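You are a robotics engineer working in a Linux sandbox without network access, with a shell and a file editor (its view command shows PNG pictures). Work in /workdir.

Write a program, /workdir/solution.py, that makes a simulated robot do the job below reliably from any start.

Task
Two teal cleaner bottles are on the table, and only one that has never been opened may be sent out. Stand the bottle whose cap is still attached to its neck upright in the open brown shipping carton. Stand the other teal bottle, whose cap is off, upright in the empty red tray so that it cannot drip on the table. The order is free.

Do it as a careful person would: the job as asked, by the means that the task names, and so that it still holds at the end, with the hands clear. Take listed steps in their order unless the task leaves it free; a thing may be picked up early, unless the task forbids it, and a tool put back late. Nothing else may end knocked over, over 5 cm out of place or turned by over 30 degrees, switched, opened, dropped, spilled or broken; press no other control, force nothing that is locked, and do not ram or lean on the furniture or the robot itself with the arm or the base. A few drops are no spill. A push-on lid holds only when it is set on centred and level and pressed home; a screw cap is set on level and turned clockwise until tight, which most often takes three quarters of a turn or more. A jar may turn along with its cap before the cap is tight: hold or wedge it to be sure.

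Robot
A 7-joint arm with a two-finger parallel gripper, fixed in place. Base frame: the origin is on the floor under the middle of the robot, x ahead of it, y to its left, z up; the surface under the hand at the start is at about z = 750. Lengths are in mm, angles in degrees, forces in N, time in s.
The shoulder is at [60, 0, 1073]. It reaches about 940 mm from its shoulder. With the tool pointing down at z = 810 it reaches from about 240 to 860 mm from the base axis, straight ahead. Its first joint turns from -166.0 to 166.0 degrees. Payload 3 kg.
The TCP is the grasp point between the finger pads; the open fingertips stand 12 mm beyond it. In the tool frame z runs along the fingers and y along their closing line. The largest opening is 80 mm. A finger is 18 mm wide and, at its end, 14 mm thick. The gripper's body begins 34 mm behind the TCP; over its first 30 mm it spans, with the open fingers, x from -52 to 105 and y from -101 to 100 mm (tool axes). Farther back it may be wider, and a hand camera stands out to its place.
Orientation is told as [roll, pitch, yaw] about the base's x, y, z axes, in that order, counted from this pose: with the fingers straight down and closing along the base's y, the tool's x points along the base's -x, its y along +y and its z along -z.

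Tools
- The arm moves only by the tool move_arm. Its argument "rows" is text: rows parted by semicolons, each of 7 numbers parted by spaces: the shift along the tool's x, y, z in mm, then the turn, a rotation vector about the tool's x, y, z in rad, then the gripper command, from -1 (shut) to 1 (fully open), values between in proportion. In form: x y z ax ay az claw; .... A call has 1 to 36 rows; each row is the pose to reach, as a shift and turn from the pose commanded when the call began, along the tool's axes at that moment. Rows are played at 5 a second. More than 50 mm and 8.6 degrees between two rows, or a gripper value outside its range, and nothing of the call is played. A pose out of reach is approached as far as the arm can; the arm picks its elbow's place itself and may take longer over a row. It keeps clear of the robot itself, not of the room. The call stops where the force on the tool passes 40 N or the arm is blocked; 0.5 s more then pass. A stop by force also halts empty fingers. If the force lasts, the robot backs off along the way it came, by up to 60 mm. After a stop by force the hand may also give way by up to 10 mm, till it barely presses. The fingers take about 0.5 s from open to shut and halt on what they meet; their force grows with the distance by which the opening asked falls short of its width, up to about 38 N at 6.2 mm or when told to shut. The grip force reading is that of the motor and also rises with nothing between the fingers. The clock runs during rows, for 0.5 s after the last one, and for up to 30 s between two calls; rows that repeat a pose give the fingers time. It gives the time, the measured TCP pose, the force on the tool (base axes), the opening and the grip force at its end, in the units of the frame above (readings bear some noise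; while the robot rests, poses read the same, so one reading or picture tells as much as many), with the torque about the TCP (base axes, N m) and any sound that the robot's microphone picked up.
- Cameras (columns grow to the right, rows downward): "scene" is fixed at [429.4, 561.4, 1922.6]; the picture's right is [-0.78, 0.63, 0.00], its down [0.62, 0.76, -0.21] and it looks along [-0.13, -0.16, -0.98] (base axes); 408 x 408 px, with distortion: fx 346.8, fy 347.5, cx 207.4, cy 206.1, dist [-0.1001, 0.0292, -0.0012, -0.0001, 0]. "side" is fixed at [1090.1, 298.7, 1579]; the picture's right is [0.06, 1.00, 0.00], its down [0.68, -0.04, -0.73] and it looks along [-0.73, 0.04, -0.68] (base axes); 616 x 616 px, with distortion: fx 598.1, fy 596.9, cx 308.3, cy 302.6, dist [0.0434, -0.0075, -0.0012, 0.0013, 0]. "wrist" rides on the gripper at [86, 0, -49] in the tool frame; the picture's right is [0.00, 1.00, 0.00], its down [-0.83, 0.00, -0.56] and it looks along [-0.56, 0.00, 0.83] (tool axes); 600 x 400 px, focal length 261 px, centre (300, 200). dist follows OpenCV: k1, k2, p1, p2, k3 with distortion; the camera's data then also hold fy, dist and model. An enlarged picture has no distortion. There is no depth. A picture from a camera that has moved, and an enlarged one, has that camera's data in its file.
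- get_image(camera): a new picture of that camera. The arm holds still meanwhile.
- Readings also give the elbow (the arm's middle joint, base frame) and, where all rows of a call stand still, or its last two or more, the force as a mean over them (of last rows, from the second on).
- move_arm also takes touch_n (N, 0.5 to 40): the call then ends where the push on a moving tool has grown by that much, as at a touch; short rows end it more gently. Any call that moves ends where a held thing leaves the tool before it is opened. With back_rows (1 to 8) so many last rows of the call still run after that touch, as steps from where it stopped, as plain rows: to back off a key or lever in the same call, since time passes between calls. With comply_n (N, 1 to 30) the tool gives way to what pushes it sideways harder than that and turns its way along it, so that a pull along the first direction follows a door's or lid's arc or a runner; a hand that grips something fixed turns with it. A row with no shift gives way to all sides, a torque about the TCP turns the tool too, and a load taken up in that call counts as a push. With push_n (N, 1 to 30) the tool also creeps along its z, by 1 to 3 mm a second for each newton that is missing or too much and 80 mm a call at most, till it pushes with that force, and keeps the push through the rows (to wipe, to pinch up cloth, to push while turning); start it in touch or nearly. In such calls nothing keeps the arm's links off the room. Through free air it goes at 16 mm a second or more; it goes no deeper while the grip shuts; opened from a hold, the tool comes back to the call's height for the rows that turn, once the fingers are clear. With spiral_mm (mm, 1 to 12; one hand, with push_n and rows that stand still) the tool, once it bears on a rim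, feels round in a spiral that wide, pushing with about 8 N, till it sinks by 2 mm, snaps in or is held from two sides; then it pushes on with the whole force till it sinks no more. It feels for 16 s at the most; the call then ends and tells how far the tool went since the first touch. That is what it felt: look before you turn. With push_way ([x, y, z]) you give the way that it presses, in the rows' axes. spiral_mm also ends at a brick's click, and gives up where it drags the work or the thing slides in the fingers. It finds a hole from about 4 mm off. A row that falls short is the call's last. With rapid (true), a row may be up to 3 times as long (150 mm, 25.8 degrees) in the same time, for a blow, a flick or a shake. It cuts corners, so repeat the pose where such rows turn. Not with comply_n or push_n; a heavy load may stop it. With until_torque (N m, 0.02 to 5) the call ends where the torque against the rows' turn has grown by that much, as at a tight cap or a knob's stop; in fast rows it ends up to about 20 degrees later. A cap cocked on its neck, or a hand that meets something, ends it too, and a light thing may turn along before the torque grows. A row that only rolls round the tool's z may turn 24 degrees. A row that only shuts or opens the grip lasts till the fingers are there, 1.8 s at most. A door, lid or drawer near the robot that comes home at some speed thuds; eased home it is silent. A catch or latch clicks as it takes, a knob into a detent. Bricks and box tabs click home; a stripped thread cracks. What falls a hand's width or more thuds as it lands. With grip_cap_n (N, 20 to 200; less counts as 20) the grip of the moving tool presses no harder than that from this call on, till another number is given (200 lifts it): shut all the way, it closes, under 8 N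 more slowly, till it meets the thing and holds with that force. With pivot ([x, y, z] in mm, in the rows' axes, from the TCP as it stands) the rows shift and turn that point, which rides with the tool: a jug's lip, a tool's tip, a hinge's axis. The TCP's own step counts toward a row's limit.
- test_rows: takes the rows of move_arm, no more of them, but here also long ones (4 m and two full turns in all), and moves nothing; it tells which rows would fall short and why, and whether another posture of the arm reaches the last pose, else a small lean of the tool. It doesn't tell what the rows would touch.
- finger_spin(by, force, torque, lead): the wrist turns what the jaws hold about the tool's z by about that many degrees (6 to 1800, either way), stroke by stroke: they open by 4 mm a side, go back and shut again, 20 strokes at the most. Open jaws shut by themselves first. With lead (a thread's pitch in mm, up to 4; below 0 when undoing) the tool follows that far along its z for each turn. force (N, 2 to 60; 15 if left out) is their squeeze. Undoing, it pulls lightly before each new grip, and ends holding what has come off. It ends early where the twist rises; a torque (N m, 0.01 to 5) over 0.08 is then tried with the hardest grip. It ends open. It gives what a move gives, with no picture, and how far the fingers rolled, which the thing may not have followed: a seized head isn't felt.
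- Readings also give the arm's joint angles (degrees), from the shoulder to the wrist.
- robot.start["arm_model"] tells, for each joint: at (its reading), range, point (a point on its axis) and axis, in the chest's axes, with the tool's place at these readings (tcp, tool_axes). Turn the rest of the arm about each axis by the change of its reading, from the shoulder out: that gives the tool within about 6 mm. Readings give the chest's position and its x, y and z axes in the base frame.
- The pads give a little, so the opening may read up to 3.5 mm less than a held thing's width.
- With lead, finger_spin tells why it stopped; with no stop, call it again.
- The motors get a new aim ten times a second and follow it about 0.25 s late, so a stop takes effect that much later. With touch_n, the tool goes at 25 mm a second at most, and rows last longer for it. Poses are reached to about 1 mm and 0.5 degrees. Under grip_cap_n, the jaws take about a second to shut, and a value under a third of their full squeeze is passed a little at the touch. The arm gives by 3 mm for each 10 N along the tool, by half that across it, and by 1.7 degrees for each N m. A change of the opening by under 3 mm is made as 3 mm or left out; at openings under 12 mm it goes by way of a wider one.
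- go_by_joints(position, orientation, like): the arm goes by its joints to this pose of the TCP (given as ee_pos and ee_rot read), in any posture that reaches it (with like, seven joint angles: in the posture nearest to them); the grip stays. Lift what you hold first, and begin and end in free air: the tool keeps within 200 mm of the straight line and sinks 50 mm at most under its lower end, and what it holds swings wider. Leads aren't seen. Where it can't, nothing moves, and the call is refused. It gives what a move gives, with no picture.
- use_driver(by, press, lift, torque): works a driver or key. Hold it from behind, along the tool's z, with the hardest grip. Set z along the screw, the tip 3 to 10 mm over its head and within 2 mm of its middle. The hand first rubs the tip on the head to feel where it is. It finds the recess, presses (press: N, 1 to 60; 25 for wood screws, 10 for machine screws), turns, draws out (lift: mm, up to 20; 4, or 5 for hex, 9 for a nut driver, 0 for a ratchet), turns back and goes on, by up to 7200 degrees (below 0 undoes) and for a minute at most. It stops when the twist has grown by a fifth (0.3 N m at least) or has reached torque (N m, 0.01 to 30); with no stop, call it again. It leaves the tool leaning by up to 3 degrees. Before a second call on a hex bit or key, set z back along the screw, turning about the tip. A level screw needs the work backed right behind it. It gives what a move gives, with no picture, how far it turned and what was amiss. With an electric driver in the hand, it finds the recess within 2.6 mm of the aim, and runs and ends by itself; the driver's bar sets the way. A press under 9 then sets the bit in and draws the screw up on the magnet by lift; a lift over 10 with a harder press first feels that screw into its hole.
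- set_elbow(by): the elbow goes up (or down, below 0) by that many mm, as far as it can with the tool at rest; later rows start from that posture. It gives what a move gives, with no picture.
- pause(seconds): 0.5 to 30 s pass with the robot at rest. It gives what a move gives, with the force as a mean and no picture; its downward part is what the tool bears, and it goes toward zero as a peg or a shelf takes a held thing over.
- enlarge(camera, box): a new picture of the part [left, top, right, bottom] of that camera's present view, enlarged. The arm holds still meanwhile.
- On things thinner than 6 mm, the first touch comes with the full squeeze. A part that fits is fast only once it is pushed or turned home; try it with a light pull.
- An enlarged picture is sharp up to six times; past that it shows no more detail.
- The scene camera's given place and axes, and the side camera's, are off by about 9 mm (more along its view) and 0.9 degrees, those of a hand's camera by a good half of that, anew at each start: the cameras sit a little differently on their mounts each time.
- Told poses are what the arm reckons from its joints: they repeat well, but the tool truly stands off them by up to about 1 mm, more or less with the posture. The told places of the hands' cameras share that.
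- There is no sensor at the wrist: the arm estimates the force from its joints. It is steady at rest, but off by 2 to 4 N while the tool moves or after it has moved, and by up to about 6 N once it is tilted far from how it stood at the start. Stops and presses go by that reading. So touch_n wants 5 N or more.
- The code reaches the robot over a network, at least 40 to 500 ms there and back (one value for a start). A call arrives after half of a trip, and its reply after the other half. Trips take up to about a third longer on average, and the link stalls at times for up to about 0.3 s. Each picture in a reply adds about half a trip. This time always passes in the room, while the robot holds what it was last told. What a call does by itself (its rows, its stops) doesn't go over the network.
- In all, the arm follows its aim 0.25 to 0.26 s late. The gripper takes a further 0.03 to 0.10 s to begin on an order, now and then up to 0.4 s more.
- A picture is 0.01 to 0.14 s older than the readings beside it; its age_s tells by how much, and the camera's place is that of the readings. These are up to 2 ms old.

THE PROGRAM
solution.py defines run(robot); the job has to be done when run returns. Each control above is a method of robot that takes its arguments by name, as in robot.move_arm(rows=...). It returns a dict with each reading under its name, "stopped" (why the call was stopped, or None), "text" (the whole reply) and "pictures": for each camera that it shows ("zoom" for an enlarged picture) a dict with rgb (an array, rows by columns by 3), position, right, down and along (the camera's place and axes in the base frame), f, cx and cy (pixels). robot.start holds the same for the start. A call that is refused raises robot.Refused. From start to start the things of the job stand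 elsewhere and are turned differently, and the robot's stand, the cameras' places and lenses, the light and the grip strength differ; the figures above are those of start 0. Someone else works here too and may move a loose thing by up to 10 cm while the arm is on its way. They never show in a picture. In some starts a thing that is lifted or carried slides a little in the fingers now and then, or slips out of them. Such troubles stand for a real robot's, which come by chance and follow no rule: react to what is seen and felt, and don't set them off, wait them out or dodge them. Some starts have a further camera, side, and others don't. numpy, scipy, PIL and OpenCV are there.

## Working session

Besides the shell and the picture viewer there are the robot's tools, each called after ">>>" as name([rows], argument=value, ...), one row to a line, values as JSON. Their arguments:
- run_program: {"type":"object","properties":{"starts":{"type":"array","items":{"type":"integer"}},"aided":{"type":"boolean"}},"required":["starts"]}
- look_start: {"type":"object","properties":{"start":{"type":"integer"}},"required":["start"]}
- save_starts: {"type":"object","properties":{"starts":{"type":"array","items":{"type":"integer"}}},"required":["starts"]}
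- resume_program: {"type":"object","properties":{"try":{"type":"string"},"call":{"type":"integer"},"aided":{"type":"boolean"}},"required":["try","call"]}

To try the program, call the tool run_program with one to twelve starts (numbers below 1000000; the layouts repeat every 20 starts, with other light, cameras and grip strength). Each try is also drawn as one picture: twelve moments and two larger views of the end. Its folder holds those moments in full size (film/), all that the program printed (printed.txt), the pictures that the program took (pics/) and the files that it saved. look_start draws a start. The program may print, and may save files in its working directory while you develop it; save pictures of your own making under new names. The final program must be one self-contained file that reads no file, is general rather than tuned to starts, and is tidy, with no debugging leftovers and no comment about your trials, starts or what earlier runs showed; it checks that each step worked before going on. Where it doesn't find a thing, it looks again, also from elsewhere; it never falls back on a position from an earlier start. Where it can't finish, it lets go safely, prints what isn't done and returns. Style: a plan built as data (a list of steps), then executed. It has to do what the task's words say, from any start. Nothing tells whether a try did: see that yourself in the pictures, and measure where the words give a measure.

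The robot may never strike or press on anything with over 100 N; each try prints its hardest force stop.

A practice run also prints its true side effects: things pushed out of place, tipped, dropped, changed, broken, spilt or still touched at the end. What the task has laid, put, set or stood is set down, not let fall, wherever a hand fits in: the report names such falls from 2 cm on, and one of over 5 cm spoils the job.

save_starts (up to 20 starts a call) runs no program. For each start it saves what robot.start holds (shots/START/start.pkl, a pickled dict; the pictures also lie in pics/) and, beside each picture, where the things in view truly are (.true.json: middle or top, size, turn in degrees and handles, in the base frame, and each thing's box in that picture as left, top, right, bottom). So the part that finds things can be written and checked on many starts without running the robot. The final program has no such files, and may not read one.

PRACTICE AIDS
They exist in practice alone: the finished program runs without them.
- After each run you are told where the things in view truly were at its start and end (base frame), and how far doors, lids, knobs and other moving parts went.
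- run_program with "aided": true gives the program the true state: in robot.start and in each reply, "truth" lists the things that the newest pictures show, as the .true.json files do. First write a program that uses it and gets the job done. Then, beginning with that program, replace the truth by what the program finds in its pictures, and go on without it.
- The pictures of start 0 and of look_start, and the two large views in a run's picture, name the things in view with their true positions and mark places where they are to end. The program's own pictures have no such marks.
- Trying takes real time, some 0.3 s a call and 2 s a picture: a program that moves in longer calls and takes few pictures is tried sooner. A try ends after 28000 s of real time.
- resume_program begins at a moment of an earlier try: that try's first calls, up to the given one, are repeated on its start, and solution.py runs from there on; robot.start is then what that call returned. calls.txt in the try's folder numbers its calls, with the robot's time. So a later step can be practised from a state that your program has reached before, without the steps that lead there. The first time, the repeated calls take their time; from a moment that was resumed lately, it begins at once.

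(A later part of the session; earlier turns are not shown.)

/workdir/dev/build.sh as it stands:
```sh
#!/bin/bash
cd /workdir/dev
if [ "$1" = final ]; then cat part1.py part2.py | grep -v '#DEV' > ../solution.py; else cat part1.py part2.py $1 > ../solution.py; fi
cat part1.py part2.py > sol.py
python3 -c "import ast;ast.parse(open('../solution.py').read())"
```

```bash
cd /workdir/dev; cat part2.py
```

```text
# ---------------------------------------------------------------- the arm

GRIP = 235.0        # height on a bottle at which the pads hold it
CARRY = 74.0        # least height of a carried bottle's foot over the table
TWIST = -15.0       # the usual twist: the hand camera looks back from the far side
HAND_BOXES = np.array([[(-11, 38, -34), (11, 70, 12)], [(-11, -70, -34), (11, -38, 12)],
                       [(-52, -101, -64), (105, 101, -34)], [(-60, -105, -210), (110, 105, -64)]])


def hand_at(aim):
    """The hand's pose for an aim: x, y, z, twist from the outward bearing, and forward tilt."""
    axes = turn(UP, bearing(aim) + aim[3]) @ turn(Y, -aim[4]) @ np.diag([1.0, -1.0, -1.0])
    return Pose(np.array(aim[:3], float), axes)


def shifted(aim, shift):
    return np.r_[aim[:3] + shift, aim[3:]]


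def backed_off(aim, distance):
    return shifted(aim, -distance * hand_at(aim).axes[:, 2])


def stretch(aim):
    """The distance from the shoulder to the wrist."""
    hand = hand_at(aim)
    along = hand.axes[:, 2]
    arm = hand.origin - 207 * along - SHOULDER
    return np.linalg.norm(arm - 88 * unit(arm - (arm @ along) * along))


def hand_clearance(aim, points):
    """The least distance from the open hand to these points and to the table."""
    hand = hand_at(aim)
    middle, half = HAND_BOXES.mean(1), np.ptp(HAND_BOXES, axis=1) / 2
    lowest = (to_base(hand, middle)[:, 2] - half @ np.abs(hand.axes[2])).min()
    outside = (np.abs(to_local(hand, points)[:, None] - middle) - half).max(2)
    return min(lowest - TABLE, outside.min(initial=999))


class Arm:
    """The arm, its jaws and its camera."""

    def __init__(self, robot):
        self.robot, self.reply = robot, robot.start
        self.opening = 80.0
        self.mount = np.zeros(4)

    @property
    def pose(self):
        turned = Rotation.from_euler("xyz", self.reply["ee_rot"], degrees=True).as_matrix()
        return Pose(np.array(self.reply["ee_pos"], float), turned @ np.diag([-1.0, 1.0, -1.0]))

    @property
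    def aim(self):
        origin, axes = self.pose
        heading = azimuth(axes[:, 1]) + 90
        tilt = np.degrees(np.arctan2(axes[:, 2] @ turn(UP, heading)[:, 0], -axes[2, 2]))
        return np.r_[origin, (heading - bearing(origin) + 315) % 360 - 315, tilt]

    @property
    def holding(self):
        return self.opening == 0 and self.reply["width"] > 28

    def play(self, rows, **options):
        """Play rows of shift and turn with the jaws as they are set; returns why it stopped."""
        text = ";".join(" ".join(f"{v:.4f}" for v in (*row, self.opening / 40 - 1)) for row in rows)
        self.reply = self.robot.move_arm(rows=text, **options)
        l = self.reply; note("  ", l["time_s"], np.round(self.aim, 1).tolist(), "F", l["wrist_force"], "w", l["width"], len(rows), str(l["stopped"] or "")[:70], [x for x in l["text"].split("\n") if x.startswith("heard") or "short" in x] or "")  #DEV
        return self.reply["stopped"]

    def set_jaws(self, opening, rows):
        self.opening = opening
        self.play(np.zeros((rows, 6)))

    def move(self, *aims, pace=40, within=6, **options):
        """Go through these aims at pace mm a row. With touch_n, returns whether it touched."""
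        path = np.array([self.aim, *aims], float)
        steps = np.diff(path, axis=0)
        turns = np.hypot(np.diff([bearing(aim) + aim[3] for aim in path]), steps[:, 4])
        effort = np.r_[0, np.cumsum(np.maximum(np.linalg.norm(steps[:, :3], axis=1) / pace, turns / 6) + 1e-6)]
        marks = np.linspace(0, effort[-1], int(np.ceil(effort[-1])) + 1)[1:]
        poses = [hand_at([np.interp(mark, effort, column) for column in path.T]) for mark in [*marks, marks[-1]]]
        size, loaded = (26 if turns.sum() > 150 else 36), self.holding
        for first in range(0, len(poses), size):
            hand = self.pose
            stopped = self.play([np.r_[to_local(hand, origin), Rotation.from_matrix(hand.axes.T @ axes).as_rotvec()]
                                 for origin, axes in poses[first:first + size]], **options)
            if loaded and not self.holding:
                raise Setback("the bottle slipped out of the fingers")
            if stopped and "touch_n" in options:
                return True
            if stopped:
                raise Setback(f"the arm stopped: {stopped}")
        if np.linalg.norm(self.pose.origin - path[-1, :3]) > within:
            raise Setback("the arm fell short of its aim")
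        return False

    def view(self):
        return View(self.robot.get_image(camera="wrist")["pictures"]["wrist"], True, self.mount)

    def rise(self):
        """Bring the hand straight up, clear of the things on the table."""
        aim = self.aim
        if aim[2] < 1100:
            inward = polar(min(radius(aim), 700), bearing(aim), 1130)
            self.move(np.r_[aim[:2], max(aim[2], 1045), aim[3:]], np.r_[inward, aim[3:]], within=40)

    def look_from(self, aim):
        self.rise()
        self.move(aim, within=40)
        return self.view()

    def look_at(self, point):
        r = radius(point)
        tilt = 22 + 0.1 * np.clip(r - 680, 0, 200)
        return self.look_from(np.r_[polar(np.clip(r - 40, 380, 640), bearing(point), 1200), TWIST, tilt])


# ---------------------------------------------------------------- the way to carry a bottle

class Terrain:
    """Heights of the known things, and what a fall would risk at each place."""

    FOOT = np.vstack([OPEN.rings[1, ::2, :2], OPEN.rings[1, ::9, :2] / 2])

    def __init__(self, points, bare, on_table):
        heights = np.zeros(GRID.shape[:2], np.float32)
        cells = np.clip(cell_of(points).astype(int), 0, np.array(heights.shape[::-1]) - 1)
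        np.maximum.at(heights, (cells[:, 1], cells[:, 0]), points[:, 2] - TABLE)
        self.heights = cv2.dilate(heights, cv2.getStructuringElement(cv2.MORPH_ELLIPSE, (7, 7)))
        # The table surely spans the places where things stand, and runs on behind them.
        behind = on_table[:, :2] + 200 * unit(on_table[:, :2].mean(0) - SHOULDER[:2])
        outline = cv2.convexHull(cell_of(np.vstack([on_table[:, :2], behind])).astype(np.int32))
        table = cv2.fillConvexPoly(np.zeros(heights.shape, np.uint8), outline, 1) * IN_REACH
        inland = CELL * cv2.distanceTransform(table, cv2.DIST_L2, 3)
        self.risk = 4 + 5 * (1 - bare) + 3 * ramp(inland, 90, 20) + 100 * ramp(inland, 20, 0)

    def highest_under(self, spots, yaw):
        """The highest thing under a bottle at these spots that keeps this yaw to the bearing."""
        heading = unit(spots - SHOULDER[:2]).view(complex) * np.exp(1j * np.radians(yaw))
        foot = spots.view(complex) + heading * (self.FOOT @ [1, 1j])
        cells = cell_of(np.stack([foot.real, foot.imag], -1))
        return read(self.heights, cells.reshape(len(spots), -1, 2)).reshape(foot.shape).max(-1)

    def route(self, start, goal, yaw):
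        """Places for the bottle's foot from start to goal, low and over bare table where it can be.

        yaw is the bottle's yaw counted from the bearing.
        """
        start, goal = start[:2], goal[:2]
        choices = lattice(np.radians(np.arange(0, 360, 10)), np.arange(-160, 161, 40), np.arange(-160, 161, 40))
        gate = goal + min(200, 0.8 * apart(start, goal)) * np.c_[np.cos(choices[:, 0]), np.sin(choices[:, 0])]
        corners = np.stack(np.broadcast_arrays(start, (start + gate) / 2 + choices[:, 1:], gate, goal), 1)
        share = (np.arange(15)[:, None] + 0.5) / 15
        legs = np.diff(corners, axis=1)[:, :, None]
        spots = (corners[:, :-1, None] + share * legs).reshape(len(corners), -1, 2)
        under = self.highest_under(spots, yaw)
        risk = read(self.risk, cell_of(spots)) + 3 * (under > 20) + 0.04 * under + 30 * (under > 220)
        best = corners[(risk * np.repeat(np.linalg.norm(legs, axis=3)[..., 0], 15, 1)).sum(1).argmin()]
        spots = np.vstack([start, along_lines([best], 6)[0], goal])
        gone = np.r_[0, np.cumsum(apart(spots[1:], spots[:-1]))]
        needed = np.maximum(self.highest_under(spots[None], yaw)[0] + 29, CARRY)
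        heights = (needed - 1.5 * np.abs(gone[:, None] - gone)).max(1)
        return np.c_[spots, TABLE + heights]


# ---------------------------------------------------------------- the steps

class Job:
    """What is known about the table, and the steps that a plan is made of."""

    def __init__(self, robot):
        self.robot, self.arm = robot, Arm(robot)
        self.known = {}
        self.bare = np.ones(GRID.shape[:2], np.float32)
        self.middle = self.arm.pose.origin
        self.held = None        # the bottle's pose in the hand's frame
        self.trail = []         # aims that led here from where the bottle was picked up

    def obstacles(self, bottle):
        return np.vstack([to_base(pose, thing.walls) for thing, pose in self.known.items() if thing is not bottle])

    def route(self, bottle, pose, container):
        """Places for the foot of the bottle from this pose to the middle of the container."""
        points = self.obstacles(None)
        terrain = Terrain(self.obstacles(bottle), self.bare, points[points[:, 2] < TABLE + 15])
        return terrain.route(pose.origin, self.known[container].origin, azimuth(pose.axes[:, 0]) - bearing(pose.origin))

    def sweep(self, point, wide):
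        """Views from several places around this point."""
        stations = [(520, 25, 34), (520, 0, 34), (520, -25, 34)]
        if wide:
            stations = [(470, -55, 38), (600, -18, 42), (600, 18, 42), (470, 55, 38), (400, 0, 20)]
        return [self.arm.look_from(np.r_[polar(r, bearing(point) + aside, 1250), TWIST, tilt])
                for r, aside, tilt in stations]

    def find(self, thing):
        """Look closely at the thing where it was last seen, and search wider until it is found."""
        for attempt in range(4):
            lead = self.known.pop(thing, None)
            if lead:
                views = [self.arm.look_at(lead.origin)]
                pose = self.spot(thing, views, lead)
                if pose and apart(pose.origin, lead.origin) < 50:
                    return views
                if pose:
                    continue
            views = self.sweep(lead.origin if lead else self.middle, wide=attempt % 2)
            lead = thing.search(views) or thing in DELIVERIES and thing.search_fallen(views)
            if lead:
                self.known[thing] = lead
                if lean(lead) > 0:
                    raise Fallen(f"the {thing.name} has fallen over")
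        raise Setback(f"the {thing.name} was not found")

    def spot(self, thing, views, lead):
        """The thing's pose in these views, at the lead or elsewhere; it is noted as known."""
        pose = thing.confirm(views, lead)
        if not pose:
            lead = thing.search(views)
            pose = lead and thing.confirm(views, lead)
        if pose:
            self.known[thing] = pose
        return pose

    def survey(self):
        """Look over the table, measure the hand camera's mount and note where the things are."""
        fixed = [View(picture, False) for name, picture in self.robot.start["pictures"].items() if name != "wrist"]
        if fixed:
            teal = blur(from_above(fixed, "teal", TABLE + 150), 4) * IN_REACH
            if teal.max() > 0.2:
                self.middle = GRID[teal > 0.5 * teal.max()].mean(0)
        for wide in (False, True):
            views = self.sweep(self.middle, wide)
            mount, contrast = measure_mount(views, self.arm.pose)
            note("mount", mount, contrast)  #DEV
            if contrast > 0.4:
                break
        else:
            raise Setback("the finger pads were not seen")
        self.arm.mount = mount
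        for view in views:
            view.remount(mount)
        self.bare = blur(ramp(from_above(views, "bare", TABLE) + from_above(views, "teal", TABLE), 0, 0.7), 6)
        for thing in (CAPPED, OPEN, CARTON, TRAY):
            lead = thing.search(views)
            if lead:
                self.known[thing] = lead

    def locate(self, bottle, container):
        """Look at the container, then at the bottle and its neighbour."""
        self.find(container)
        views = self.find(bottle)
        other = OPEN if bottle is CAPPED else CAPPED
        if other in self.known and apart(self.known[other].origin, self.known[bottle].origin) < 250:
            self.spot(other, views, self.known[other])

    def choose_grip(self, bottle, container):
        """The least tilt that reaches the whole way, and a twist that keeps the hand off the rest."""
        pose, points = self.known[bottle], self.obstacles(bottle)
        way = self.route(bottle, pose, container)
        tilt = next((tilt for tilt in range(0, 45, 5)
                     if max(stretch(np.r_[foot + GRIP * UP, TWIST, tilt]) for foot in way[::4]) < 680), 45)
        aims = [np.r_[pose.origin + GRIP * UP, TWIST + more, tilt] for more in (0, 15, -20, -40, -60, -80)]
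        return max(aims, key=lambda aim: min(hand_clearance(aim, points), 8))

    def grasp(self, bottle, container):
        """Centre the hand over the bottle by sight, go down and take it by its neck."""
        aim = self.choose_grip(bottle, container)
        for _ in range(4):
            self.arm.move(backed_off(aim, 65))
            pose = self.spot(bottle, [self.arm.view()], self.known[bottle])
            if not pose or apart(pose.origin, aim) > 30:
                raise Setback(f"the {bottle.name} is no longer where it was")
            off, aim[:2] = apart(pose.origin, aim), pose.origin[:2]
            if off < 6:
                break
        self.arm.move(backed_off(aim, 50), aim, pace=15, within=4)
        self.arm.set_jaws(0, 4)
        if abs(self.arm.reply["width"] - bottle.neck_width) > 3.5:
            raise Setback(f"the fingers did not close on the neck of the {bottle.name}")
        self.note_held(pose)
        self.trail = [aim]

    def note_held(self, pose):
        hand = self.arm.pose
        self.held = Pose(to_local(hand, pose.origin), hand.axes.T @ pose.axes)

    def held_pose(self):
        hand = self.arm.pose
        return Pose(to_base(hand, self.held.origin), hand.axes @ self.held.axes)

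    def aim_for(self, foot, twist, tilt):
        """The aim that brings the held bottle's foot to this place."""
        aim = np.r_[foot, twist, tilt]
        for _ in range(3):
            aim[:3] = foot - hand_at(aim).axes @ self.held.origin
        return aim

    def carry_towards(self, bottle, container, stop_short):
        """Carry the bottle along a fresh route until it is this far from the container's middle."""
        way, goal = self.route(bottle, self.held_pose(), container), self.known[container].origin
        twist, tilt = self.arm.aim[3:]
        way = way[:np.flatnonzero(apart(way, goal) >= stop_short).max(initial=0) + 1]
        aims = [self.aim_for(foot, twist, tilt) for foot in way]
        self.trail += aims
        self.arm.move(*aims, pace=20, within=10)

    def glance(self, bottle, container):
        """With the bottle in hand, see how it hangs and whether the container is still in its place."""
        view, lead, held = self.arm.view(), self.known[container], self.held_pose()
        starts = [Pose(held.origin - slide * UP, held.axes) for slide in (0, 11, 22)]
        pose, value = bottle.best_fit([view], starts, FREELY / 2, about=GRIP * UP)
        note("held", np.round(pose.origin - held.origin, 1), round(lean(pose), 1), round(value, 2))  #DEV
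        if value > 0.5 and lean(pose) > 9:
            raise Setback(f"the {bottle.name} hangs askew")
        if value > 0.85 and held.origin[2] - pose.origin[2] > 13 and apart(held.origin, lead.origin) > 15:
            raise Setback(f"the {bottle.name} has slid in the fingers")
        view.hide(to_base(pose, bottle.walls))
        fit = container.fit([view], lead)
        in_place = fit.on_edges > 0.43 and apart(fit.pose.origin, lead.origin) < 15
        if fit.in_view > 0.25 and not in_place and not self.spot(container, [view], lead):
            raise Setback(f"the {container.name} is no longer where it was")

    def lift(self, bottle, container):
        """Lift the bottle gently and straight up, and see that it has come along."""
        self.trail.append(shifted(self.trail[0], CARRY * UP))
        self.arm.move(self.trail[-1], pace=8)
        self.glance(bottle, container)

    def carry(self, bottle, container):
        """Carry the bottle up to the container and then over its middle, with a look at each place."""
        def way_left():
            return apart(self.held_pose().origin, self.known[container].origin)

        if way_left() > 280:
            self.carry_towards(bottle, container, 215)
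            self.glance(bottle, container)
        for _ in range(3):
            self.carry_towards(bottle, container, 0)
            self.glance(bottle, container)
            if way_left() < 15:
                return
        raise Setback(f"the {bottle.name} does not come over the {container.name}")

    def lower(self, bottle, floor):
        """Lower the held bottle until it is felt to stand on this floor; it may have slid down in the fingers."""
        def height():
            return self.held_pose().origin[2] - floor

        if height() > 40:
            self.arm.move(shifted(self.arm.aim, (35 - height()) * UP), pace=15, within=10)
        before = np.inf
        for push in (8, 10, 12, 14):
            touched = self.arm.move(shifted(self.arm.aim, -(height() + 12) * UP), pace=3, within=20, touch_n=push)
            if touched and (height() < 4 or before - 3 < height() < 32):
                return
            before = height()
        raise Setback(f"the {bottle.name} does not come to stand")

    def set_down(self, bottle, container):
        self.lower(bottle, TABLE + 3)

    def let_go(self, bottle, container=None):
        """Open in two stages and draw back, once the bottle is seen to be free of both fingers."""
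        arm = self.arm
        held = self.held_pose()
        pose = self.known[bottle] = standing(*held.origin[:2], azimuth(held.axes[:, 0]))
        for _ in range(4):
            arm.set_jaws(bottle.neck_width + 6, 4)
            arm.set_jaws(80, 2)
            views, across = [arm.view()], arm.pose.axes[:, 1]
            starts = [Pose(pose.origin + aside * across, pose.axes) for aside in (0, -20, 20)]
            fit, value = bottle.best_fit(views, starts, ON_TABLE)
            note("let go", np.round(to_local(arm.pose, to_base(fit, GRIP * UP)), 1), round(value, 2))  #DEV
            if value < 0.35 or abs(to_local(arm.pose, to_base(fit, GRIP * UP))[1]) < 14:
                break
            self.rock_free(bottle)
        self.held = None
        arm.move(backed_off(arm.aim, 70), pace=15, within=30)

    def rock_free(self, bottle):
        """A cap clings to a pad: hold the bottle down and rock the hand with the jaws close around it."""
        arm, aim = self.arm, self.arm.aim
        arm.set_jaws(bottle.neck_width + 10, 3)
        swing = 0.12 * np.sin(np.linspace(0, 2 * np.pi, 17))
        arm.play(np.outer(np.r_[np.zeros(5), swing], [0, 0, 0, 1, 0, 0]), push_n=15, push_way=list(-arm.pose.axes[2]))
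        arm.move(shifted(arm.aim, 6 * UP), within=15)
        arm.move(np.r_[aim[:2], arm.aim[2], aim[3:]], within=15)

    def confirm(self, bottle, container):
        """See that the bottle stands upright inside the container."""
        [view] = self.find(bottle)
        pose = self.known[bottle]
        free = bottle.refine([view], pose, FREELY)[0]
        view.hide(to_base(pose, bottle.walls))
        if not self.spot(container, [view], self.known.get(container, pose)):
            self.find(container)
        room = container.room(self.known[container], to_base(pose, bottle.rings[0]))
        note("confirm lean %.1f room %.1f" % (lean(free), room), np.round(free.origin))  #DEV
        if lean(free) > 8 or room < -8:
            raise Setback(f"the {bottle.name} does not stand in the {container.name}")

    def fallen_grip(self, bottle, pose):
        """An aim for the neck of a fallen bottle, with the fingers closing level and the hand off the rest."""
        neck = to_base(pose, (GRIP - 3) * UP) + 3 * UP
        points = np.vstack([self.obstacles(bottle), to_base(pose, bottle.rings[:10].reshape(-1, 3))])
        twists = (azimuth(pose.axes[:, 2]) - bearing(neck) + [280, 100]) % 360 - 280
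        aims = [np.r_[neck, twist, tilt] for twist, tilt in lattice(twists[twists < 10], np.arange(-40, 41, 5))]

        def merit(aim):
            room = min(hand_clearance(backed_off(aim, distance), points) for distance in (0, 50, 100))
            return min(room, 5) + min(710 - stretch(aim), 0) / 2 - abs(aim[4]) / 20 - (aim[3] < -190)

        aim = max(aims, key=merit)
        note("fallen grip", np.round(aim), round(merit(aim), 1), round(stretch(aim)))  #DEV
        if merit(aim) < -8:
            raise Setback(f"the neck of the fallen {bottle.name} cannot be reached")
        return aim

    def stand_up(self, bottle, container):
        """Take a fallen bottle by its neck and raise it over the edge of its foot, which turns it in the fingers."""
        arm, pose = self.arm, self.known[bottle]
        views = [arm.look_at(to_base(pose, 150 * UP))]
        for distance in (150, 70):
            aim = self.fallen_grip(bottle, pose)
            if distance > 100:
                arm.move(np.r_[polar(min(radius(aim), 700), bearing(aim), 1130), aim[3:]], within=40)
            arm.move(backed_off(aim, distance), within=20)
            views.append(arm.view())
            pose, value = bottle.refine(views, pose, FREELY)
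            note("fallen", np.round(to_base(pose, 124 * UP)), round(lean(pose)), round(azimuth(pose.axes[:, 2])), round(value, 2))  #DEV
            if value < 0.6:
                raise Setback(f"the fallen {bottle.name} is no longer where it was")
        aim = self.fallen_grip(bottle, pose)
        # The jaws open only just over the neck, so that they part it from what stands beside it.
        for opening, distance in ((15, bottle.neck_width / 2 + 11), (bottle.neck_width + 16, 0)):
            arm.set_jaws(opening, 3)
            arm.move(backed_off(aim, distance), pace=5, touch_n=15)
        arm.set_jaws(0, 4)
        if abs(arm.reply["width"] - bottle.neck_width) > 4:
            raise Setback(f"the fingers did not close on the neck of the fallen {bottle.name}")
        arm.set_jaws(arm.reply["width"] - 2.2, 3)
        note("loose", arm.reply["gripper_force"])  #DEV
        for _ in range(3):
            pose = self.raise_over_foot(bottle, pose)
            if lean(pose) < 4:
                self.note_held(pose)
                return self.let_go(bottle)
        raise Setback(f"the {bottle.name} does not come upright")

    def raise_over_foot(self, bottle, pose):
        """Lead the lightly held neck on an arc about the foot's lower edge; returns the pose that is seen then."""
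        arm, aim = self.arm, self.arm.aim
        hinge = unit(np.cross(pose.axes[:, 2], UP))
        edge = -30 * np.cross(hinge, pose.axes[:, 2]) @ pose.axes
        neck, heading = to_local(pose, arm.pose.origin), bearing(aim) + aim[3]
        sink = TABLE - to_base(pose, edge)[2]
        shares = np.linspace(0, 1, 16)[1:]
        poses = [nudged(pose, np.r_[0, 0, min(3 * share, 1) * sink, share * lean(pose) * hinge], edge) for share in shares]
        points = [to_base(raised, neck) for raised in poses]
        aims = [np.r_[point, heading - bearing(point), (1 - share) * aim[4]] for point, share in zip(points, shares)]
        if lean(pose) > 40 and self.robot.start.get("truth"):  #DEV
            for k in range(0, 12, 3):  #DEV
                arm.move(*aims[k:k + 3], pace=12, within=15)  #DEV
                tr = [t for t in self.robot.get_image(camera="wrist").get("truth") or [] if t["name"] == "cleaner bottle"]  #DEV
                note([(t["centre"], t["tilt"]) for t in tr], round(lean(poses[k + 2])))  #DEV
            aims = aims[12:]  #DEV
        arm.move(*aims, pace=12, within=15)
        views = [arm.view()]
        starts = [nudged(poses[-1], np.r_[0, 0, 0, -lag * hinge], neck) for lag in (0, 10, 20, 35, 50)]
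        pose, value = bottle.best_fit(views, starts, FREELY / 2, about=neck)
        note("raised", np.round(to_base(pose, 124 * UP)), round(lean(pose), 1), round(value, 2), [(t["centre"], t["tilt"]) for t in arm.robot.get_image(camera="wrist").get("truth") or [] if t["name"] == "cleaner bottle"])  #DEV
        if value < 0.5:
            raise Setback(f"the {bottle.name} is not seen in the fingers")
        return pose

    def make_safe(self, bottle):
        """After a setback: take a held bottle back, set it down and clear the hand."""
        arm = self.arm
        if self.held and arm.holding:
            here = np.argmin([np.linalg.norm(aim[:3] - arm.pose.origin) for aim in self.trail])
            for action in (lambda: arm.move(*self.trail[max(here, 1):0:-1], pace=20, within=30),
                           lambda: self.lower(bottle, TABLE)):
                try:
                    action()
                except Setback:
                    continue
        if self.held and arm.holding:
            self.let_go(bottle)
        elif arm.opening < 80:
            if self.held:
                self.known[bottle] = self.held_pose()
            self.held = None
            arm.set_jaws(min(arm.reply["width"] + 16, 80), 6)
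            arm.move(backed_off(arm.aim, 60), pace=15, within=60)
            arm.set_jaws(80, 2)


# ---------------------------------------------------------------- the plan

DELIVERIES = {CAPPED: CARTON, OPEN: TRAY}
MOST_SETBACKS = 6

Step = namedtuple("Step", "action things")


def delivery(bottle):
    actions = (Job.locate, Job.grasp, Job.lift, Job.carry, Job.set_down, Job.let_go, Job.confirm)
    return [Step(action, (bottle, DELIVERIES[bottle])) for action in actions]


def build_plan():
    last_checks = [Step(Job.confirm, pair) for pair in DELIVERIES.items()]
    return [Step(Job.survey, ()), *delivery(CAPPED), *delivery(OPEN), *last_checks[:1]]


def run(robot):
    job, plan = Job(robot), build_plan()
    setbacks, undone = [], []
    while plan:
        step = plan.pop(0)
        note("==", step.action.__name__, [t.name for t in step.things])  #DEV
        try:
            step.action(job, *step.things)
        except (Setback, robot.Refused) as trouble:
            print(f"{step.action.__name__}: {trouble}")
            note("!!", trouble)  #DEV
            if not step.things:
                undone = list(DELIVERIES)
                break
            bottle = step.things[0]
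            try:
                job.make_safe(bottle)
            except (Setback, robot.Refused) as further:
                print(f"make_safe: {further}")
            while plan and plan[0].things == step.things:
                plan.pop(0)
            setbacks.append(bottle)
            if setbacks.count(bottle) < MOST_SETBACKS:
                remedy = [Step(Job.stand_up, step.things)] if isinstance(trouble, Fallen) else []
                plan = remedy + delivery(bottle) + plan
            else:
                undone.append(bottle)
                plan = [later for later in plan if later.things != step.things]
    for bottle in undone:
        print(f"Not done: the {bottle.name} does not stand in the {DELIVERIES[bottle].name}.")
    if not undone:
        print("Both bottles stand where they belong.")
```

```bash
cd /workdir/dev; cat exp13.py; ls; ls ../runs; cat ../runs/013_start19/calls.txt | tail -20
```

```text
def run(robot):
    job = Job(robot)
    job.arm.set_jaws(80, 2)
    job.survey()
    b = OPEN if CAPPED in job.known else CAPPED
    try:
        job.find(b)
    except Fallen:
        pass
    try:
        job.stand_up(b, None)
        job.find(b)
    except Setback as e:
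        print(e)
aided1.py
aided2.py
build.sh
cal_test.py
col.py
data.py
exp1.py
exp10.py
exp11.py
exp12.py
exp13.py
exp14.py
exp15.py
exp2.py
exp3.py
exp4.py
exp5.py
exp6.py
exp7.py
exp8.py
exp9.py
fitpad.py
fitpad2.py
fitprof.py
fitshape.py
lib0.py
lib1.py
log.txt
mount.pkl
mount4.pkl
ov.py
ov1.py
ovh.py
pad.pkl
padview.py
part1.py
part2.py
part2_v30.py
pics.py
prof.pkl
prof.py
routes.py
show1.py
show2.py
sil.py
sol.py
t0.py
t1.py
t2.py
t3.py
tf.py
truecal.py
ts.py
vis.py
002_start0
003_start0
003_start11
003_start14
004_start1
004_start2
004_start20
004_start3
004_start4
004_start5
004_start6
004_start7
005_start3
006_start3
007_start10
007_start12
007_start13
007_start15
007_start16
007_start17
007_start18
007_start19
007_start8
007_start9
008_start1
008_start15
008_start2
008_start4
008_start5
008_start6
008_start8
008_start9
009_start5
010_start12
010_start19
010_start3
011_start12
012_start12
013_start12
013_start13
013_start19
013_start3
014_start0
014_start12
014_start19
014_start7
015_start19
016_start19
017_start19
018_start1
018_start2
018_start4
018_start5
019_start21
019_start22
019_start23
019_start24
019_start25
019_start26
019_start27
019_start28
019_start29
019_start30
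020_start0
020_start12
020_start13
020_start19
020_start21
020_start26
020_start3
020_start30
020_start4
020_start7
021_start13
022_start7
023_start7
024_start1
024_start2
024_start5
024_start6
024_start8
024_start9
025_start9
026_start6
027_start9
028_start6
029_start1
029_start10
029_start11
029_start2
029_start5
029_start6
029_start8
029_start9
030_start31
030_start32
030_start33
030_start34
030_start35
030_start36
030_start37
030_start38
030_start39
030_start40
031_start9
032_start9
033_start1
033_start11
033_start2
033_start5
033_start6
033_start9
034_start9
035_start9
036_start0
036_start12
036_start21
036_start3
036_start4
036_start7
037_start0
037_start12
037_start3
87 124.1 s get_image
88 126.2 s move_arm
89 126.5 s get_image
90 128.0 s move_arm
91 128.3 s get_image
92 129.9 s move_arm
93 130.3 s get_image
94 131.7 s move_arm
95 133.5 s move_arm
96 135.3 s move_arm
97 137.0 s move_arm
98 138.4 s move_arm
99 140.9 s move_arm
100 141.3 s get_image
101 143.1 s move_arm
102 143.4 s get_image
103 144.8 s move_arm
104 145.2 s get_image
105 146.9 s move_arm
106 147.2 s get_image
```

```bash
cd /workdir/dev; ./build.sh; sed -n 25,50p ../runs/013_start19/calls.txt; ls ../runs/013_start19 ../runs/017_start19; cat ../runs/017_start19/printed.txt | head -40; cat exp7.py exp8.py | head -120
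```

```text
25 40.7 s move_arm
26 41.1 s get_image
27 42.9 s move_arm
28 43.3 s get_image
29 44.8 s move_arm
30 46.6 s move_arm
31 48.5 s move_arm
32 50.1 s move_arm
33 51.6 s move_arm
34 54.2 s move_arm
35 54.6 s get_image
36 56.8 s move_arm
37 57.1 s get_image
38 58.5 s move_arm
39 58.9 s get_image
40 60.5 s move_arm
41 61.0 s get_image
42 62.4 s move_arm
43 64.2 s move_arm
44 66.1 s move_arm
45 67.7 s move_arm
46 69.2 s move_arm
47 71.8 s move_arm
48 72.1 s get_image
49 74.1 s move_arm
50 74.5 s get_image
../runs/013_start19:
calls.txt
film
film.png
log.pkl
log.txt
pics
printed.txt
solution.py

../runs/017_start19:
calls.txt
film
film.png
log.pkl
log.txt
pics
printed.txt
solution.py
c [372. 431. 993.] 79.8 [0.2, 0.6, 0.8] cap in hand [-1. 21.  3.] [366.0, 411.0, 874.0] 165.0 0 
  open [372. 431. 994.] 80.1 [1.5, -0.4, -0.3] cap in hand [-1. 21.  4.] [367.0, 413.0, 874.0] 165.0 1 
p [373. 432. 993.] 47.9 [-0.3, -0.3, 29.0] cap in hand [-0.  5.  3.] [371.0, 429.0, 874.0] 165.0 0 
  open [372. 429. 993.] 80.1 [0.7, -0.3, 0.9] cap in hand [-1. 21.  3.] [365.0, 409.0, 874.0] 165.0 0 
shut [372. 429. 993.] 38.5 [-0.3, -0.2, 1.3] cap in hand [-1. -0.  3.] [370.0, 429.0, 874.0] 165.0 0 
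pushed [371. 430. 993.] 38.5 [-4.6, -3.2, 29.4] cap in hand [-1.  0.  3.] [370.0, 430.0, 874.0] 165.0 0 
g [372. 431. 993.] 48.3 [-0.3, -0.3, 1.4] cap in hand [-0.  5.  3.] [370.0, 429.0, 874.0] 165.0 1 
  open [372. 430. 993.] 80.1 [0.0, -0.8, 1.4] cap in hand [-0. 20.  3.] [366.0, 411.0, 874.0] 165.0 1 
s [372. 430. 993.] 47.9 [-0.1, 2.3, 13.0] cap in hand [-1.  5.  3.] [370.0, 426.0, 874.0] 165.0 0 
  open [373. 430. 994.] 80.1 [2.2, 2.6, 1.0] cap in hand [-0. 21.  3.] [368.0, 413.0, 874.0] 165.0 1 
x [373. 432. 968.] 48.6 [0.9, 0.9, 12.9] cap in hand [  0.   4. -21.] [372.0, 428.0, 874.0] 165.0 0 
  open [373. 430. 980.] 79.8 [0.2, 0.9, 1.9] cap in hand [ -2.  -1. -10.] [371.0, 432.0, 874.0] 166.0 0 
FREE by x
def job(a,robot):
    o=things(robot.start['truth'])
    p=a.pose()[0]
    a.go([p[0],p[1],1150],tag='rise')
    name='capped'; home=o[name][:2].copy()
    def st(tag):
        nonlocal o
        tr=a.pic('wrist',tag); a.log[-1]['pic']=None
        bs=[t for t in tr if t['name']=='cleaner bottle']
        b=min(bs,key=lambda t:np.hypot(*(np.array(t['centre'][:2])-o[name][:2])))
        new=np.r_[b['centre'],b['yaw'],b['tilt']]; d=a.pose()[1].T@(new-o[name])[:3]; o[name]=new
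        return '%s(%d,%d,t%d)'%(tag,d[0],d[1],new[4]) if np.abs(d[:2]).max()>2 or new[4]>0 else tag
    n=0; line=[]
    for gz in (985,)*12:
        if o[name][4]>8: break
        tw=wrap(o[name][3]-bearing(o[name]),-170); tw=tw-180 if tw>10 else tw
        xy=o[name][:2].copy()
        a.go(np.r_[xy,1060],tw,0)
        a.go(np.r_[xy,gz],step=20); a.grip(-1,n=3); w=a.last['width']; t0=a.last['time_s']
        for q in (np.r_[xy,gz+60],np.r_[home,gz+25]):
            if a.last['width']>20: a.go(q,step=20)
        if a.last['width']>20:
            a.go(np.r_[home,gz-5],step=3,touch_n=8)
        if a.last['width']>20:
            slid=a.pose()[0][2]-gz
            if slid<4:
                out=['.']; a.grip((a.last["width"]+5)/40-1,n=4); a.grip(1,n=1)
            else:
                out=['\nv%d w %.1f>%.1f slid %.0f'%(n%3,w,a.last['width'],slid),st('touch')]; w=a.last['width']
                if n%3==2:
                    a.go(np.r_[home,gz-5],step=3,touch_n=25); out.append(st('push%.0f'%(a.pose()[0][2]-gz)))
                a.grip((w+5)/40-1,n=4); out.append(st('stage'))
                if n%3==0:
                    a.go(np.r_[home,gz-2],step=3,touch_n=12); out.append(st('down%.0f'%(a.pose()[0][2]-gz)))
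                if n%3==1:
                    a.grip((w+14)/40-1,n=3); out.append(st('wider')); robot.enlarge(camera='wrist',box=[200,250,400,400])
                    a.go(np.r_[home,gz-2],step=3,touch_n=12); out.append(st('down%.0f'%(a.pose()[0][2]-gz)))
                a.grip(1,n=1); out.append(st('open')); n+=1
        else:
            out=['LOST']; robot.pause(seconds=2); a.grip(1,n=1)
        p=a.pose()[0]
        a.go(np.r_[p[:2],1070]); s=st('up'); out.append(s if out[0]!='.' else '')
        if o[name][4]>0: robot.pause(seconds=2); out.append(st('rest'))
        line+=out
    print(' '.join(line))


def truth_of(robot, near, cam="wrist"):
    tr = robot.get_image(camera=cam).get("truth") or []
    bs = [t for t in tr if t["name"] == "cleaner bottle"]
    if not bs: return None
    return min(bs, key=lambda t: np.hypot(t["centre"][0] - near[0], t["centre"][1] - near[1]))

def run(robot):
    job = Job(robot); arm = job.arm
    job.survey()
    p = job.known[OPEN].origin[:2]
    arm.look_at(job.known[OPEN].origin)
    t = truth_of(robot, p)
    rng = np.random.default_rng(int(p[0] * 7))
    k0 = int(rng.integers(4))
    for k in range(20):
        limited, tilt = (k + k0) % 2, 15 * (((k + k0) // 2) % 2)
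        p = np.array(t["centre"][:2], float)
        aim = np.r_[p, 985, TWIST, tilt]
        if stretch(shifted(aim, 74 * UP)) > 700: note("too far"); break
        arm.move(backed_off(aim, 50)); arm.move(aim, pace=15)
        arm.set_jaws(32 if limited else 0, 5)
        w, f = arm.reply["width"], arm.reply["gripper_force"]
        lost = False
        for rows in ([[*to_local(arm.pose, arm.pose.origin + 18.5 * min(i, 4) * UP), 0, 0, 0] for i in range(1, 17)],):
            stop = arm.play(rows)
        hand = arm.pose
        h = hand.origin[2] - 985
        w2, f2 = arm.reply["width"], arm.reply["gripper_force"]
        if not stop and w2 > 25:
            t2 = truth_of(robot, p)
            lost = t2["centre"][2] < 900
            slide = 874 + h - t2["centre"][2]
            if not lost:
                stop = arm.play([[*to_local(arm.pose, arm.pose.origin - (h - slide) * min(i, 5) / 5 * UP), 0, 0, 0] for i in range(1, 7)])
                lost = bool(stop); h = arm.pose.origin[2] - 985
        else:
            lost, slide = True, -1
        arm.set_jaws(42, 3); arm.set_jaws(80, 6)
        arm.move(np.r_[p, 1075, TWIST, tilt], within=30)
        t = truth_of(robot, p)
        d = np.array(t["centre"][:2]) - p
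        f_, s_ = turn(UP, bearing(aim) + TWIST)[:2, :2].T @ d
        note(f"RES lim {limited} tilt {tilt} w {w} f {f} -> {w2} {f2} stop {bool(stop)} lost {int(lost)} h {h:.0f} slide {slide:.0f} fwd {f_:.1f} side {s_:.1f} tiltend {t['tilt']} relyaw {(t['yaw'] - bearing(aim) - TWIST) % 180:.0f}")
        if t["tilt"] > 10 or t["centre"][2] < 860: break
```

>>> run_program(starts=[19,3,0,4,7,12])

```text
start 19: the program ran to its end; ended at 110 s after 55 calls; force stops 0; side effects: none; picture: runs/038_start19/film.png
truly, at the start (base frame, mm): cleaner bottle middle [374.0, 431.0, 874.0], turned 165.0 degrees; shipping carton top [614.0, 193.0, 752.0], turned -31.0 degrees; cleaner bottle middle [405.0, 542.0, 874.0], turned -51.0 degrees; outgoing post tray top [34.0, 766.0, 752.0], turned -118.0 degrees; lid middle [374.0, 431.0, 989.0], turned 165.0 degrees; shipping carton back flap middle [669.0, 285.0, 891.0], turned to 115.0 degrees (shut 0.0, open 130.0); shipping carton front flap middle [560.0, 101.0, 891.0], turned to 115.0 degrees (shut 0.0, open 130.0); shipping carton middle [614.0, 193.0, 800.0], turned -31.0 degrees; paper roll middle [474.0, 622.0, 778.0], turned -135.0 degrees
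truly, at the end (base frame, mm): cleaner bottle middle [615.0, 194.0, 877.0], turned 131.0 degrees; shipping carton top [614.0, 193.0, 752.0], turned -31.0 degrees; cleaner bottle middle [34.0, 767.0, 878.0], turned -17.0 degrees; outgoing post tray top [34.0, 766.0, 752.0], turned -118.0 degrees; lid middle [615.0, 194.0, 992.0], turned 131.0 degrees; shipping carton front flap middle [560.0, 101.0, 891.0], turned to 115.0 degrees (shut 0.0, open 130.0); shipping carton back flap middle [669.0, 285.0, 891.0], turned to 115.0 degrees (shut 0.0, open 130.0); shipping carton middle [614.0, 193.0, 800.0], turned -31.0 degrees
truly, parts that move: shipping carton back flap turns from 0 (shut) to 130 (open) degrees: 115 at the start, 115 to 115 on the way, 115 at the end; shipping carton front flap turns from 0 (shut) to 130 (open) degrees: 115 at the start, 115 to 115 on the way, 115 at the end; adding machine zero key slides from 0 (shut) to 3 (open) mm: -0 at the start, -0 to -0 on the way, -0 at the end; adding machine total key slides from 0 (shut) to 3 (open) mm: -0 at the start, -0 to -0 on the way, -0 at the end; heavy stapler lever turns from 0 (shut) to 32 (open) degrees: -0 at the start, -0 to -0 on the way, -0 at the end; postal scale tare key slides from 0 (shut) to 3 (open) mm: -0 at the start, -0 to -0 on the way, -0 at the end; postal scale power key slides from 0 (shut) to 3 (open) mm: -0 at the start, -0 to -0 on the way, -0 at the end
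Both bottles stand where they belong.

start 3: the program ran to its end; ended at 199 s after 124 calls; force stops 0; side effects: floor cleaner tipped; picture: runs/038_start3/film.png
truly, at the start (base frame, mm): cleaner bottle middle [313.0, 414.0, 874.0], turned -33.0 degrees; shipping carton top [600.0, 188.0, 752.0], turned 34.0 degrees; cleaner bottle middle [343.0, 586.0, 874.0], turned -58.0 degrees; outgoing post tray top [80.0, 752.0, 752.0], turned -132.0 degrees; lid middle [313.0, 414.0, 989.0], turned -33.0 degrees; shipping carton back flap middle [541.0, 276.0, 891.0], turned to 115.0 degrees (shut 0.0, open 130.0); shipping carton middle [600.0, 187.0, 800.0], turned 34.0 degrees; paper roll middle [438.0, 658.0, 778.0], turned -135.0 degrees; report middle [594.0, 552.0, 760.0], turned -133.0 degrees; report middle [594.0, 552.0, 753.0], turned -135.0 degrees; shipping carton front flap middle [660.0, 99.0, 891.0], turned to 115.0 degrees (shut 0.0, open 130.0); lid middle [283.0, 707.0, 762.0], turned -135.0 degrees
truly, at the end (base frame, mm): cleaner bottle middle [471.0, 476.0, 785.0], turned -43.0 degrees; shipping carton top [600.0, 188.0, 752.0], turned 34.0 degrees; cleaner bottle middle [79.0, 753.0, 878.0], turned -32.0 degrees; outgoing post tray top [80.0, 752.0, 752.0], turned -132.0 degrees
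truly, parts that move: shipping carton back flap turns from 0 (shut) to 130 (open) degrees: 115 at the start, 115 to 115 on the way, 115 at the end; shipping carton front flap turns from 0 (shut) to 130 (open) degrees: 115 at the start, 115 to 115 on the way, 115 at the end; heavy stapler lever turns from 0 (shut) to 32 (open) degrees: -0 at the start, -0 to -0 on the way, -0 at the end; hole punch lever turns from 0 (shut) to 34 (open) degrees: -0 at the start, -0 to -0 on the way, -0 at the end; hole punch chad tray slides from 0 (shut) to 120 (open) mm: 0 at the start, 0 to 0 on the way, 0 at the end; adding machine one key slides from 0 (shut) to 3 (open) mm: -0 at the start, -0 to -0 on the way, -0 at the end; adding machine four key slides from 0 (shut) to 3 (open) mm: -0 at the start, -0 to -0 on the way, -0 at the end; adding machine zero key slides from 0 (shut) to 3 (open) mm: -0 at the start, -0 to -0 on the way, -0 at the end
carry: the bottle slipped out of the fingers
locate: the capped bottle has fallen over
stand_up: the arm stopped: stopped in row 14: the held thing left the tool; the commanded pose is now the measured one
locate: the capped bottle has fallen over
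stand_up: the arm stopped: stopped in row 6: the held thing left the tool; the commanded pose is now the measured one
locate: the capped bottle has fallen over
lift: the bottle slipped out of the fingers
Not done: the capped bottle does not stand in the brown carton.

start 0: the program ran to its end; ended at 103 s after 54 calls; force stops 0; side effects: none; picture: runs/038_start0/film.png
truly, at the start (base frame, mm): cleaner bottle middle [471.0, 427.0, 874.0], turned -37.0 degrees; shipping carton top [620.0, 190.0, 752.0], turned 161.0 degrees; cleaner bottle middle [355.0, 526.0, 874.0], turned 119.0 degrees; outgoing post tray top [89.0, 710.0, 752.0], turned 26.0 degrees; lid middle [471.0, 427.0, 989.0], turned -37.0 degrees; shipping carton front flap middle [654.0, 291.0, 891.0], turned to 115.0 degrees (shut 0.0, open 130.0); shipping carton back flap middle [586.0, 89.0, 891.0], turned to 115.0 degrees (shut 0.0, open 130.0); shipping carton middle [620.0, 190.0, 800.0], turned 161.0 degrees; paper roll middle [474.0, 622.0, 778.0], turned -135.0 degrees; report middle [629.0, 516.0, 760.0], turned -133.0 degrees; report middle [629.0, 516.0, 753.0], turned -135.0 degrees
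truly, at the end (base frame, mm): cleaner bottle middle [620.0, 188.0, 877.0], turned -65.0 degrees; shipping carton top [620.0, 190.0, 752.0], turned 161.0 degrees; cleaner bottle middle [88.0, 709.0, 878.0], turned 146.0 degrees; outgoing post tray top [89.0, 710.0, 752.0], turned 26.0 degrees; lid middle [620.0, 188.0, 992.0], turned -65.0 degrees; shipping carton back flap middle [586.0, 89.0, 891.0], turned to 115.0 degrees (shut 0.0, open 130.0); shipping carton front flap middle [654.0, 291.0, 891.0], turned to 115.0 degrees (shut 0.0, open 130.0); shipping carton middle [620.0, 190.0, 800.0], turned 161.0 degrees
truly, parts that move: shipping carton front flap turns from 0 (shut) to 130 (open) degrees: 115 at the start, 115 to 115 on the way, 115 at the end; shipping carton back flap turns from 0 (shut) to 130 (open) degrees: 115 at the start, 115 to 115 on the way, 115 at the end; heavy stapler lever turns from 0 (shut) to 32 (open) degrees: -0 at the start, -0 to -0 on the way, -0 at the end; adding machine zero key slides from 0 (shut) to 3 (open) mm: -0 at the start, -0 to -0 on the way, -0 at the end; adding machine total key slides from 0 (shut) to 3 (open) mm: -0 at the start, -0 to -0 on the way, -0 at the end; postal scale tare key slides from 0 (shut) to 3 (open) mm: -0 at the start, -0 to -0 on the way, -0 at the end
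Both bottles stand where they belong.

start 4: the program ran to its end; ended at 144 s after 85 calls; force stops 0; side effects: none; picture: runs/038_start4/film.png
truly, at the start (base frame, mm): cleaner bottle middle [479.0, 416.0, 874.0], turned -13.0 degrees; shipping carton top [684.0, 282.0, 752.0], turned -56.0 degrees; cleaner bottle middle [371.0, 650.0, 874.0], turned 155.0 degrees; outgoing post tray top [188.0, 769.0, 752.0], turned -39.0 degrees
truly, at the end (base frame, mm): cleaner bottle middle [686.0, 282.0, 877.0], turned -34.0 degrees; shipping carton top [684.0, 282.0, 752.0], turned -56.0 degrees; cleaner bottle middle [190.0, 767.0, 878.0], turned 170.0 degrees; outgoing post tray top [188.0, 769.0, 752.0], turned -39.0 degrees; lid middle [686.0, 282.0, 992.0], turned -34.0 degrees; shipping carton front flap middle [595.0, 222.0, 891.0], turned to 115.0 degrees (shut 0.0, open 130.0); shipping carton back flap middle [772.0, 342.0, 891.0], turned to 115.0 degrees (shut 0.0, open 130.0); shipping carton middle [684.0, 282.0, 800.0], turned -56.0 degrees
truly, parts that move: shipping carton front flap turns from 0 (shut) to 130 (open) degrees: 115 at the start, 115 to 115 on the way, 115 at the end; shipping carton back flap turns from 0 (shut) to 130 (open) degrees: 115 at the start, 115 to 115 on the way, 115 at the end; adding machine total key slides from 0 (shut) to 3 (open) mm: -0 at the start, -0 to -0 on the way, -0 at the end; adding machine zero key slides from 0 (shut) to 3 (open) mm: -0 at the start, -0 to -0 on the way, -0 at the end; heavy stapler lever turns from 0 (shut) to 32 (open) degrees: -0 at the start, -0 to -0 on the way, -0 at the end; postal scale tare key slides from 0 (shut) to 3 (open) mm: -0 at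 the start, -0 to -0 on the way, -0 at the end
lift: the open bottle has slid in the fingers
lift: the bottle slipped out of the fingers
Both bottles stand where they belong.

start 7: the program ran to its end; ended at 112 s after 54 calls; force stops 0; side effects: none; picture: runs/038_start7/film.png
truly, at the start (base frame, mm): cleaner bottle middle [441.0, 431.0, 874.0], turned 142.0 degrees; shipping carton top [605.0, 305.0, 752.0], turned 41.0 degrees; cleaner bottle middle [515.0, 506.0, 874.0], turned -33.0 degrees; outgoing post tray top [156.0, 689.0, 752.0], turned -39.0 degrees; lid middle [441.0, 431.0, 989.0], turned 142.0 degrees; shipping carton back flap middle [535.0, 386.0, 891.0], turned to 115.0 degrees (shut 0.0, open 130.0); shipping carton front flap middle [676.0, 225.0, 891.0], turned to 115.0 degrees (shut 0.0, open 130.0); shipping carton middle [605.0, 305.0, 800.0], turned 41.0 degrees
truly, at the end (base frame, mm): cleaner bottle middle [606.0, 309.0, 877.0], turned 122.0 degrees; shipping carton top [605.0, 305.0, 752.0], turned 41.0 degrees; cleaner bottle middle [153.0, 692.0, 878.0], turned 1.0 degrees; outgoing post tray top [156.0, 689.0, 752.0], turned -39.0 degrees; lid middle [606.0, 309.0, 992.0], turned 122.0 degrees; shipping carton back flap middle [535.0, 386.0, 891.0], turned to 115.0 degrees (shut 0.0, open 130.0); shipping carton front flap middle [676.0, 225.0, 891.0], turned to 115.0 degrees (shut 0.0, open 130.0); shipping carton middle [605.0, 305.0, 800.0], turned 41.0 degrees
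truly, parts that move: shipping carton back flap turns from 0 (shut) to 130 (open) degrees: 115 at the start, 115 to 115 on the way, 115 at the end; shipping carton front flap turns from 0 (shut) to 130 (open) degrees: 115 at the start, 115 to 115 on the way, 115 at the end; heavy stapler lever turns from 0 (shut) to 32 (open) degrees: -0 at the start, -0 to -0 on the way, -0 at the end; postal scale tare key slides from 0 (shut) to 3 (open) mm: -0 at the start, -0 to -0 on the way, -0 at the end
Both bottles stand where they belong.

start 12: the program ran to its end; ended at 129 s after 79 calls; force stops 0; side effects: none; picture: runs/038_start12/film.png
truly, at the start (base frame, mm): cleaner bottle middle [414.0, 402.0, 874.0], turned 94.0 degrees; shipping carton top [583.0, 255.0, 752.0], turned 131.0 degrees; cleaner bottle middle [326.0, 531.0, 874.0], turned 76.0 degrees; outgoing post tray top [54.0, 825.0, 752.0], turned 176.0 degrees; lid middle [414.0, 402.0, 989.0], turned 94.0 degrees
truly, at the end (base frame, mm): cleaner bottle middle [588.0, 255.0, 877.0], turned 72.0 degrees; shipping carton top [583.0, 255.0, 752.0], turned 131.0 degrees; cleaner bottle middle [55.0, 828.0, 878.0], turned 96.0 degrees; outgoing post tray top [54.0, 825.0, 752.0], turned 176.0 degrees; lid middle [588.0, 255.0, 993.0], turned 72.0 degrees; shipping carton back flap middle [503.0, 185.0, 891.0], turned to 115.0 degrees (shut 0.0, open 130.0); shipping carton front flap middle [664.0, 325.0, 891.0], turned to 115.0 degrees (shut 0.0, open 130.0); shipping carton middle [583.0, 255.0, 800.0], turned 131.0 degrees
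truly, parts that move: shipping carton back flap turns from 0 (shut) to 130 (open) degrees: 115 at the start, 115 to 115 on the way, 115 at the end; shipping carton front flap turns from 0 (shut) to 130 (open) degrees: 115 at the start, 115 to 115 on the way, 115 at the end; adding machine zero key slides from 0 (shut) to 3 (open) mm: -0 at the start, -0 to -0 on the way, -0 at the end; adding machine total key slides from 0 (shut) to 3 (open) mm: -0 at the start, -0 to -0 on the way, -0 at the end; postal scale tare key slides from 0 (shut) to 3 (open) mm: -0 at the start, -0 to -0 on the way, -0 at the end; postal scale power key slides from 0 (shut) to 3 (open) mm: -0 at the start, -0 to -0 on the way, -0 at the end
lift: the bottle slipped out of the fingers
lift: the bottle slipped out of the fingers
Both bottles stand where they belong.
```

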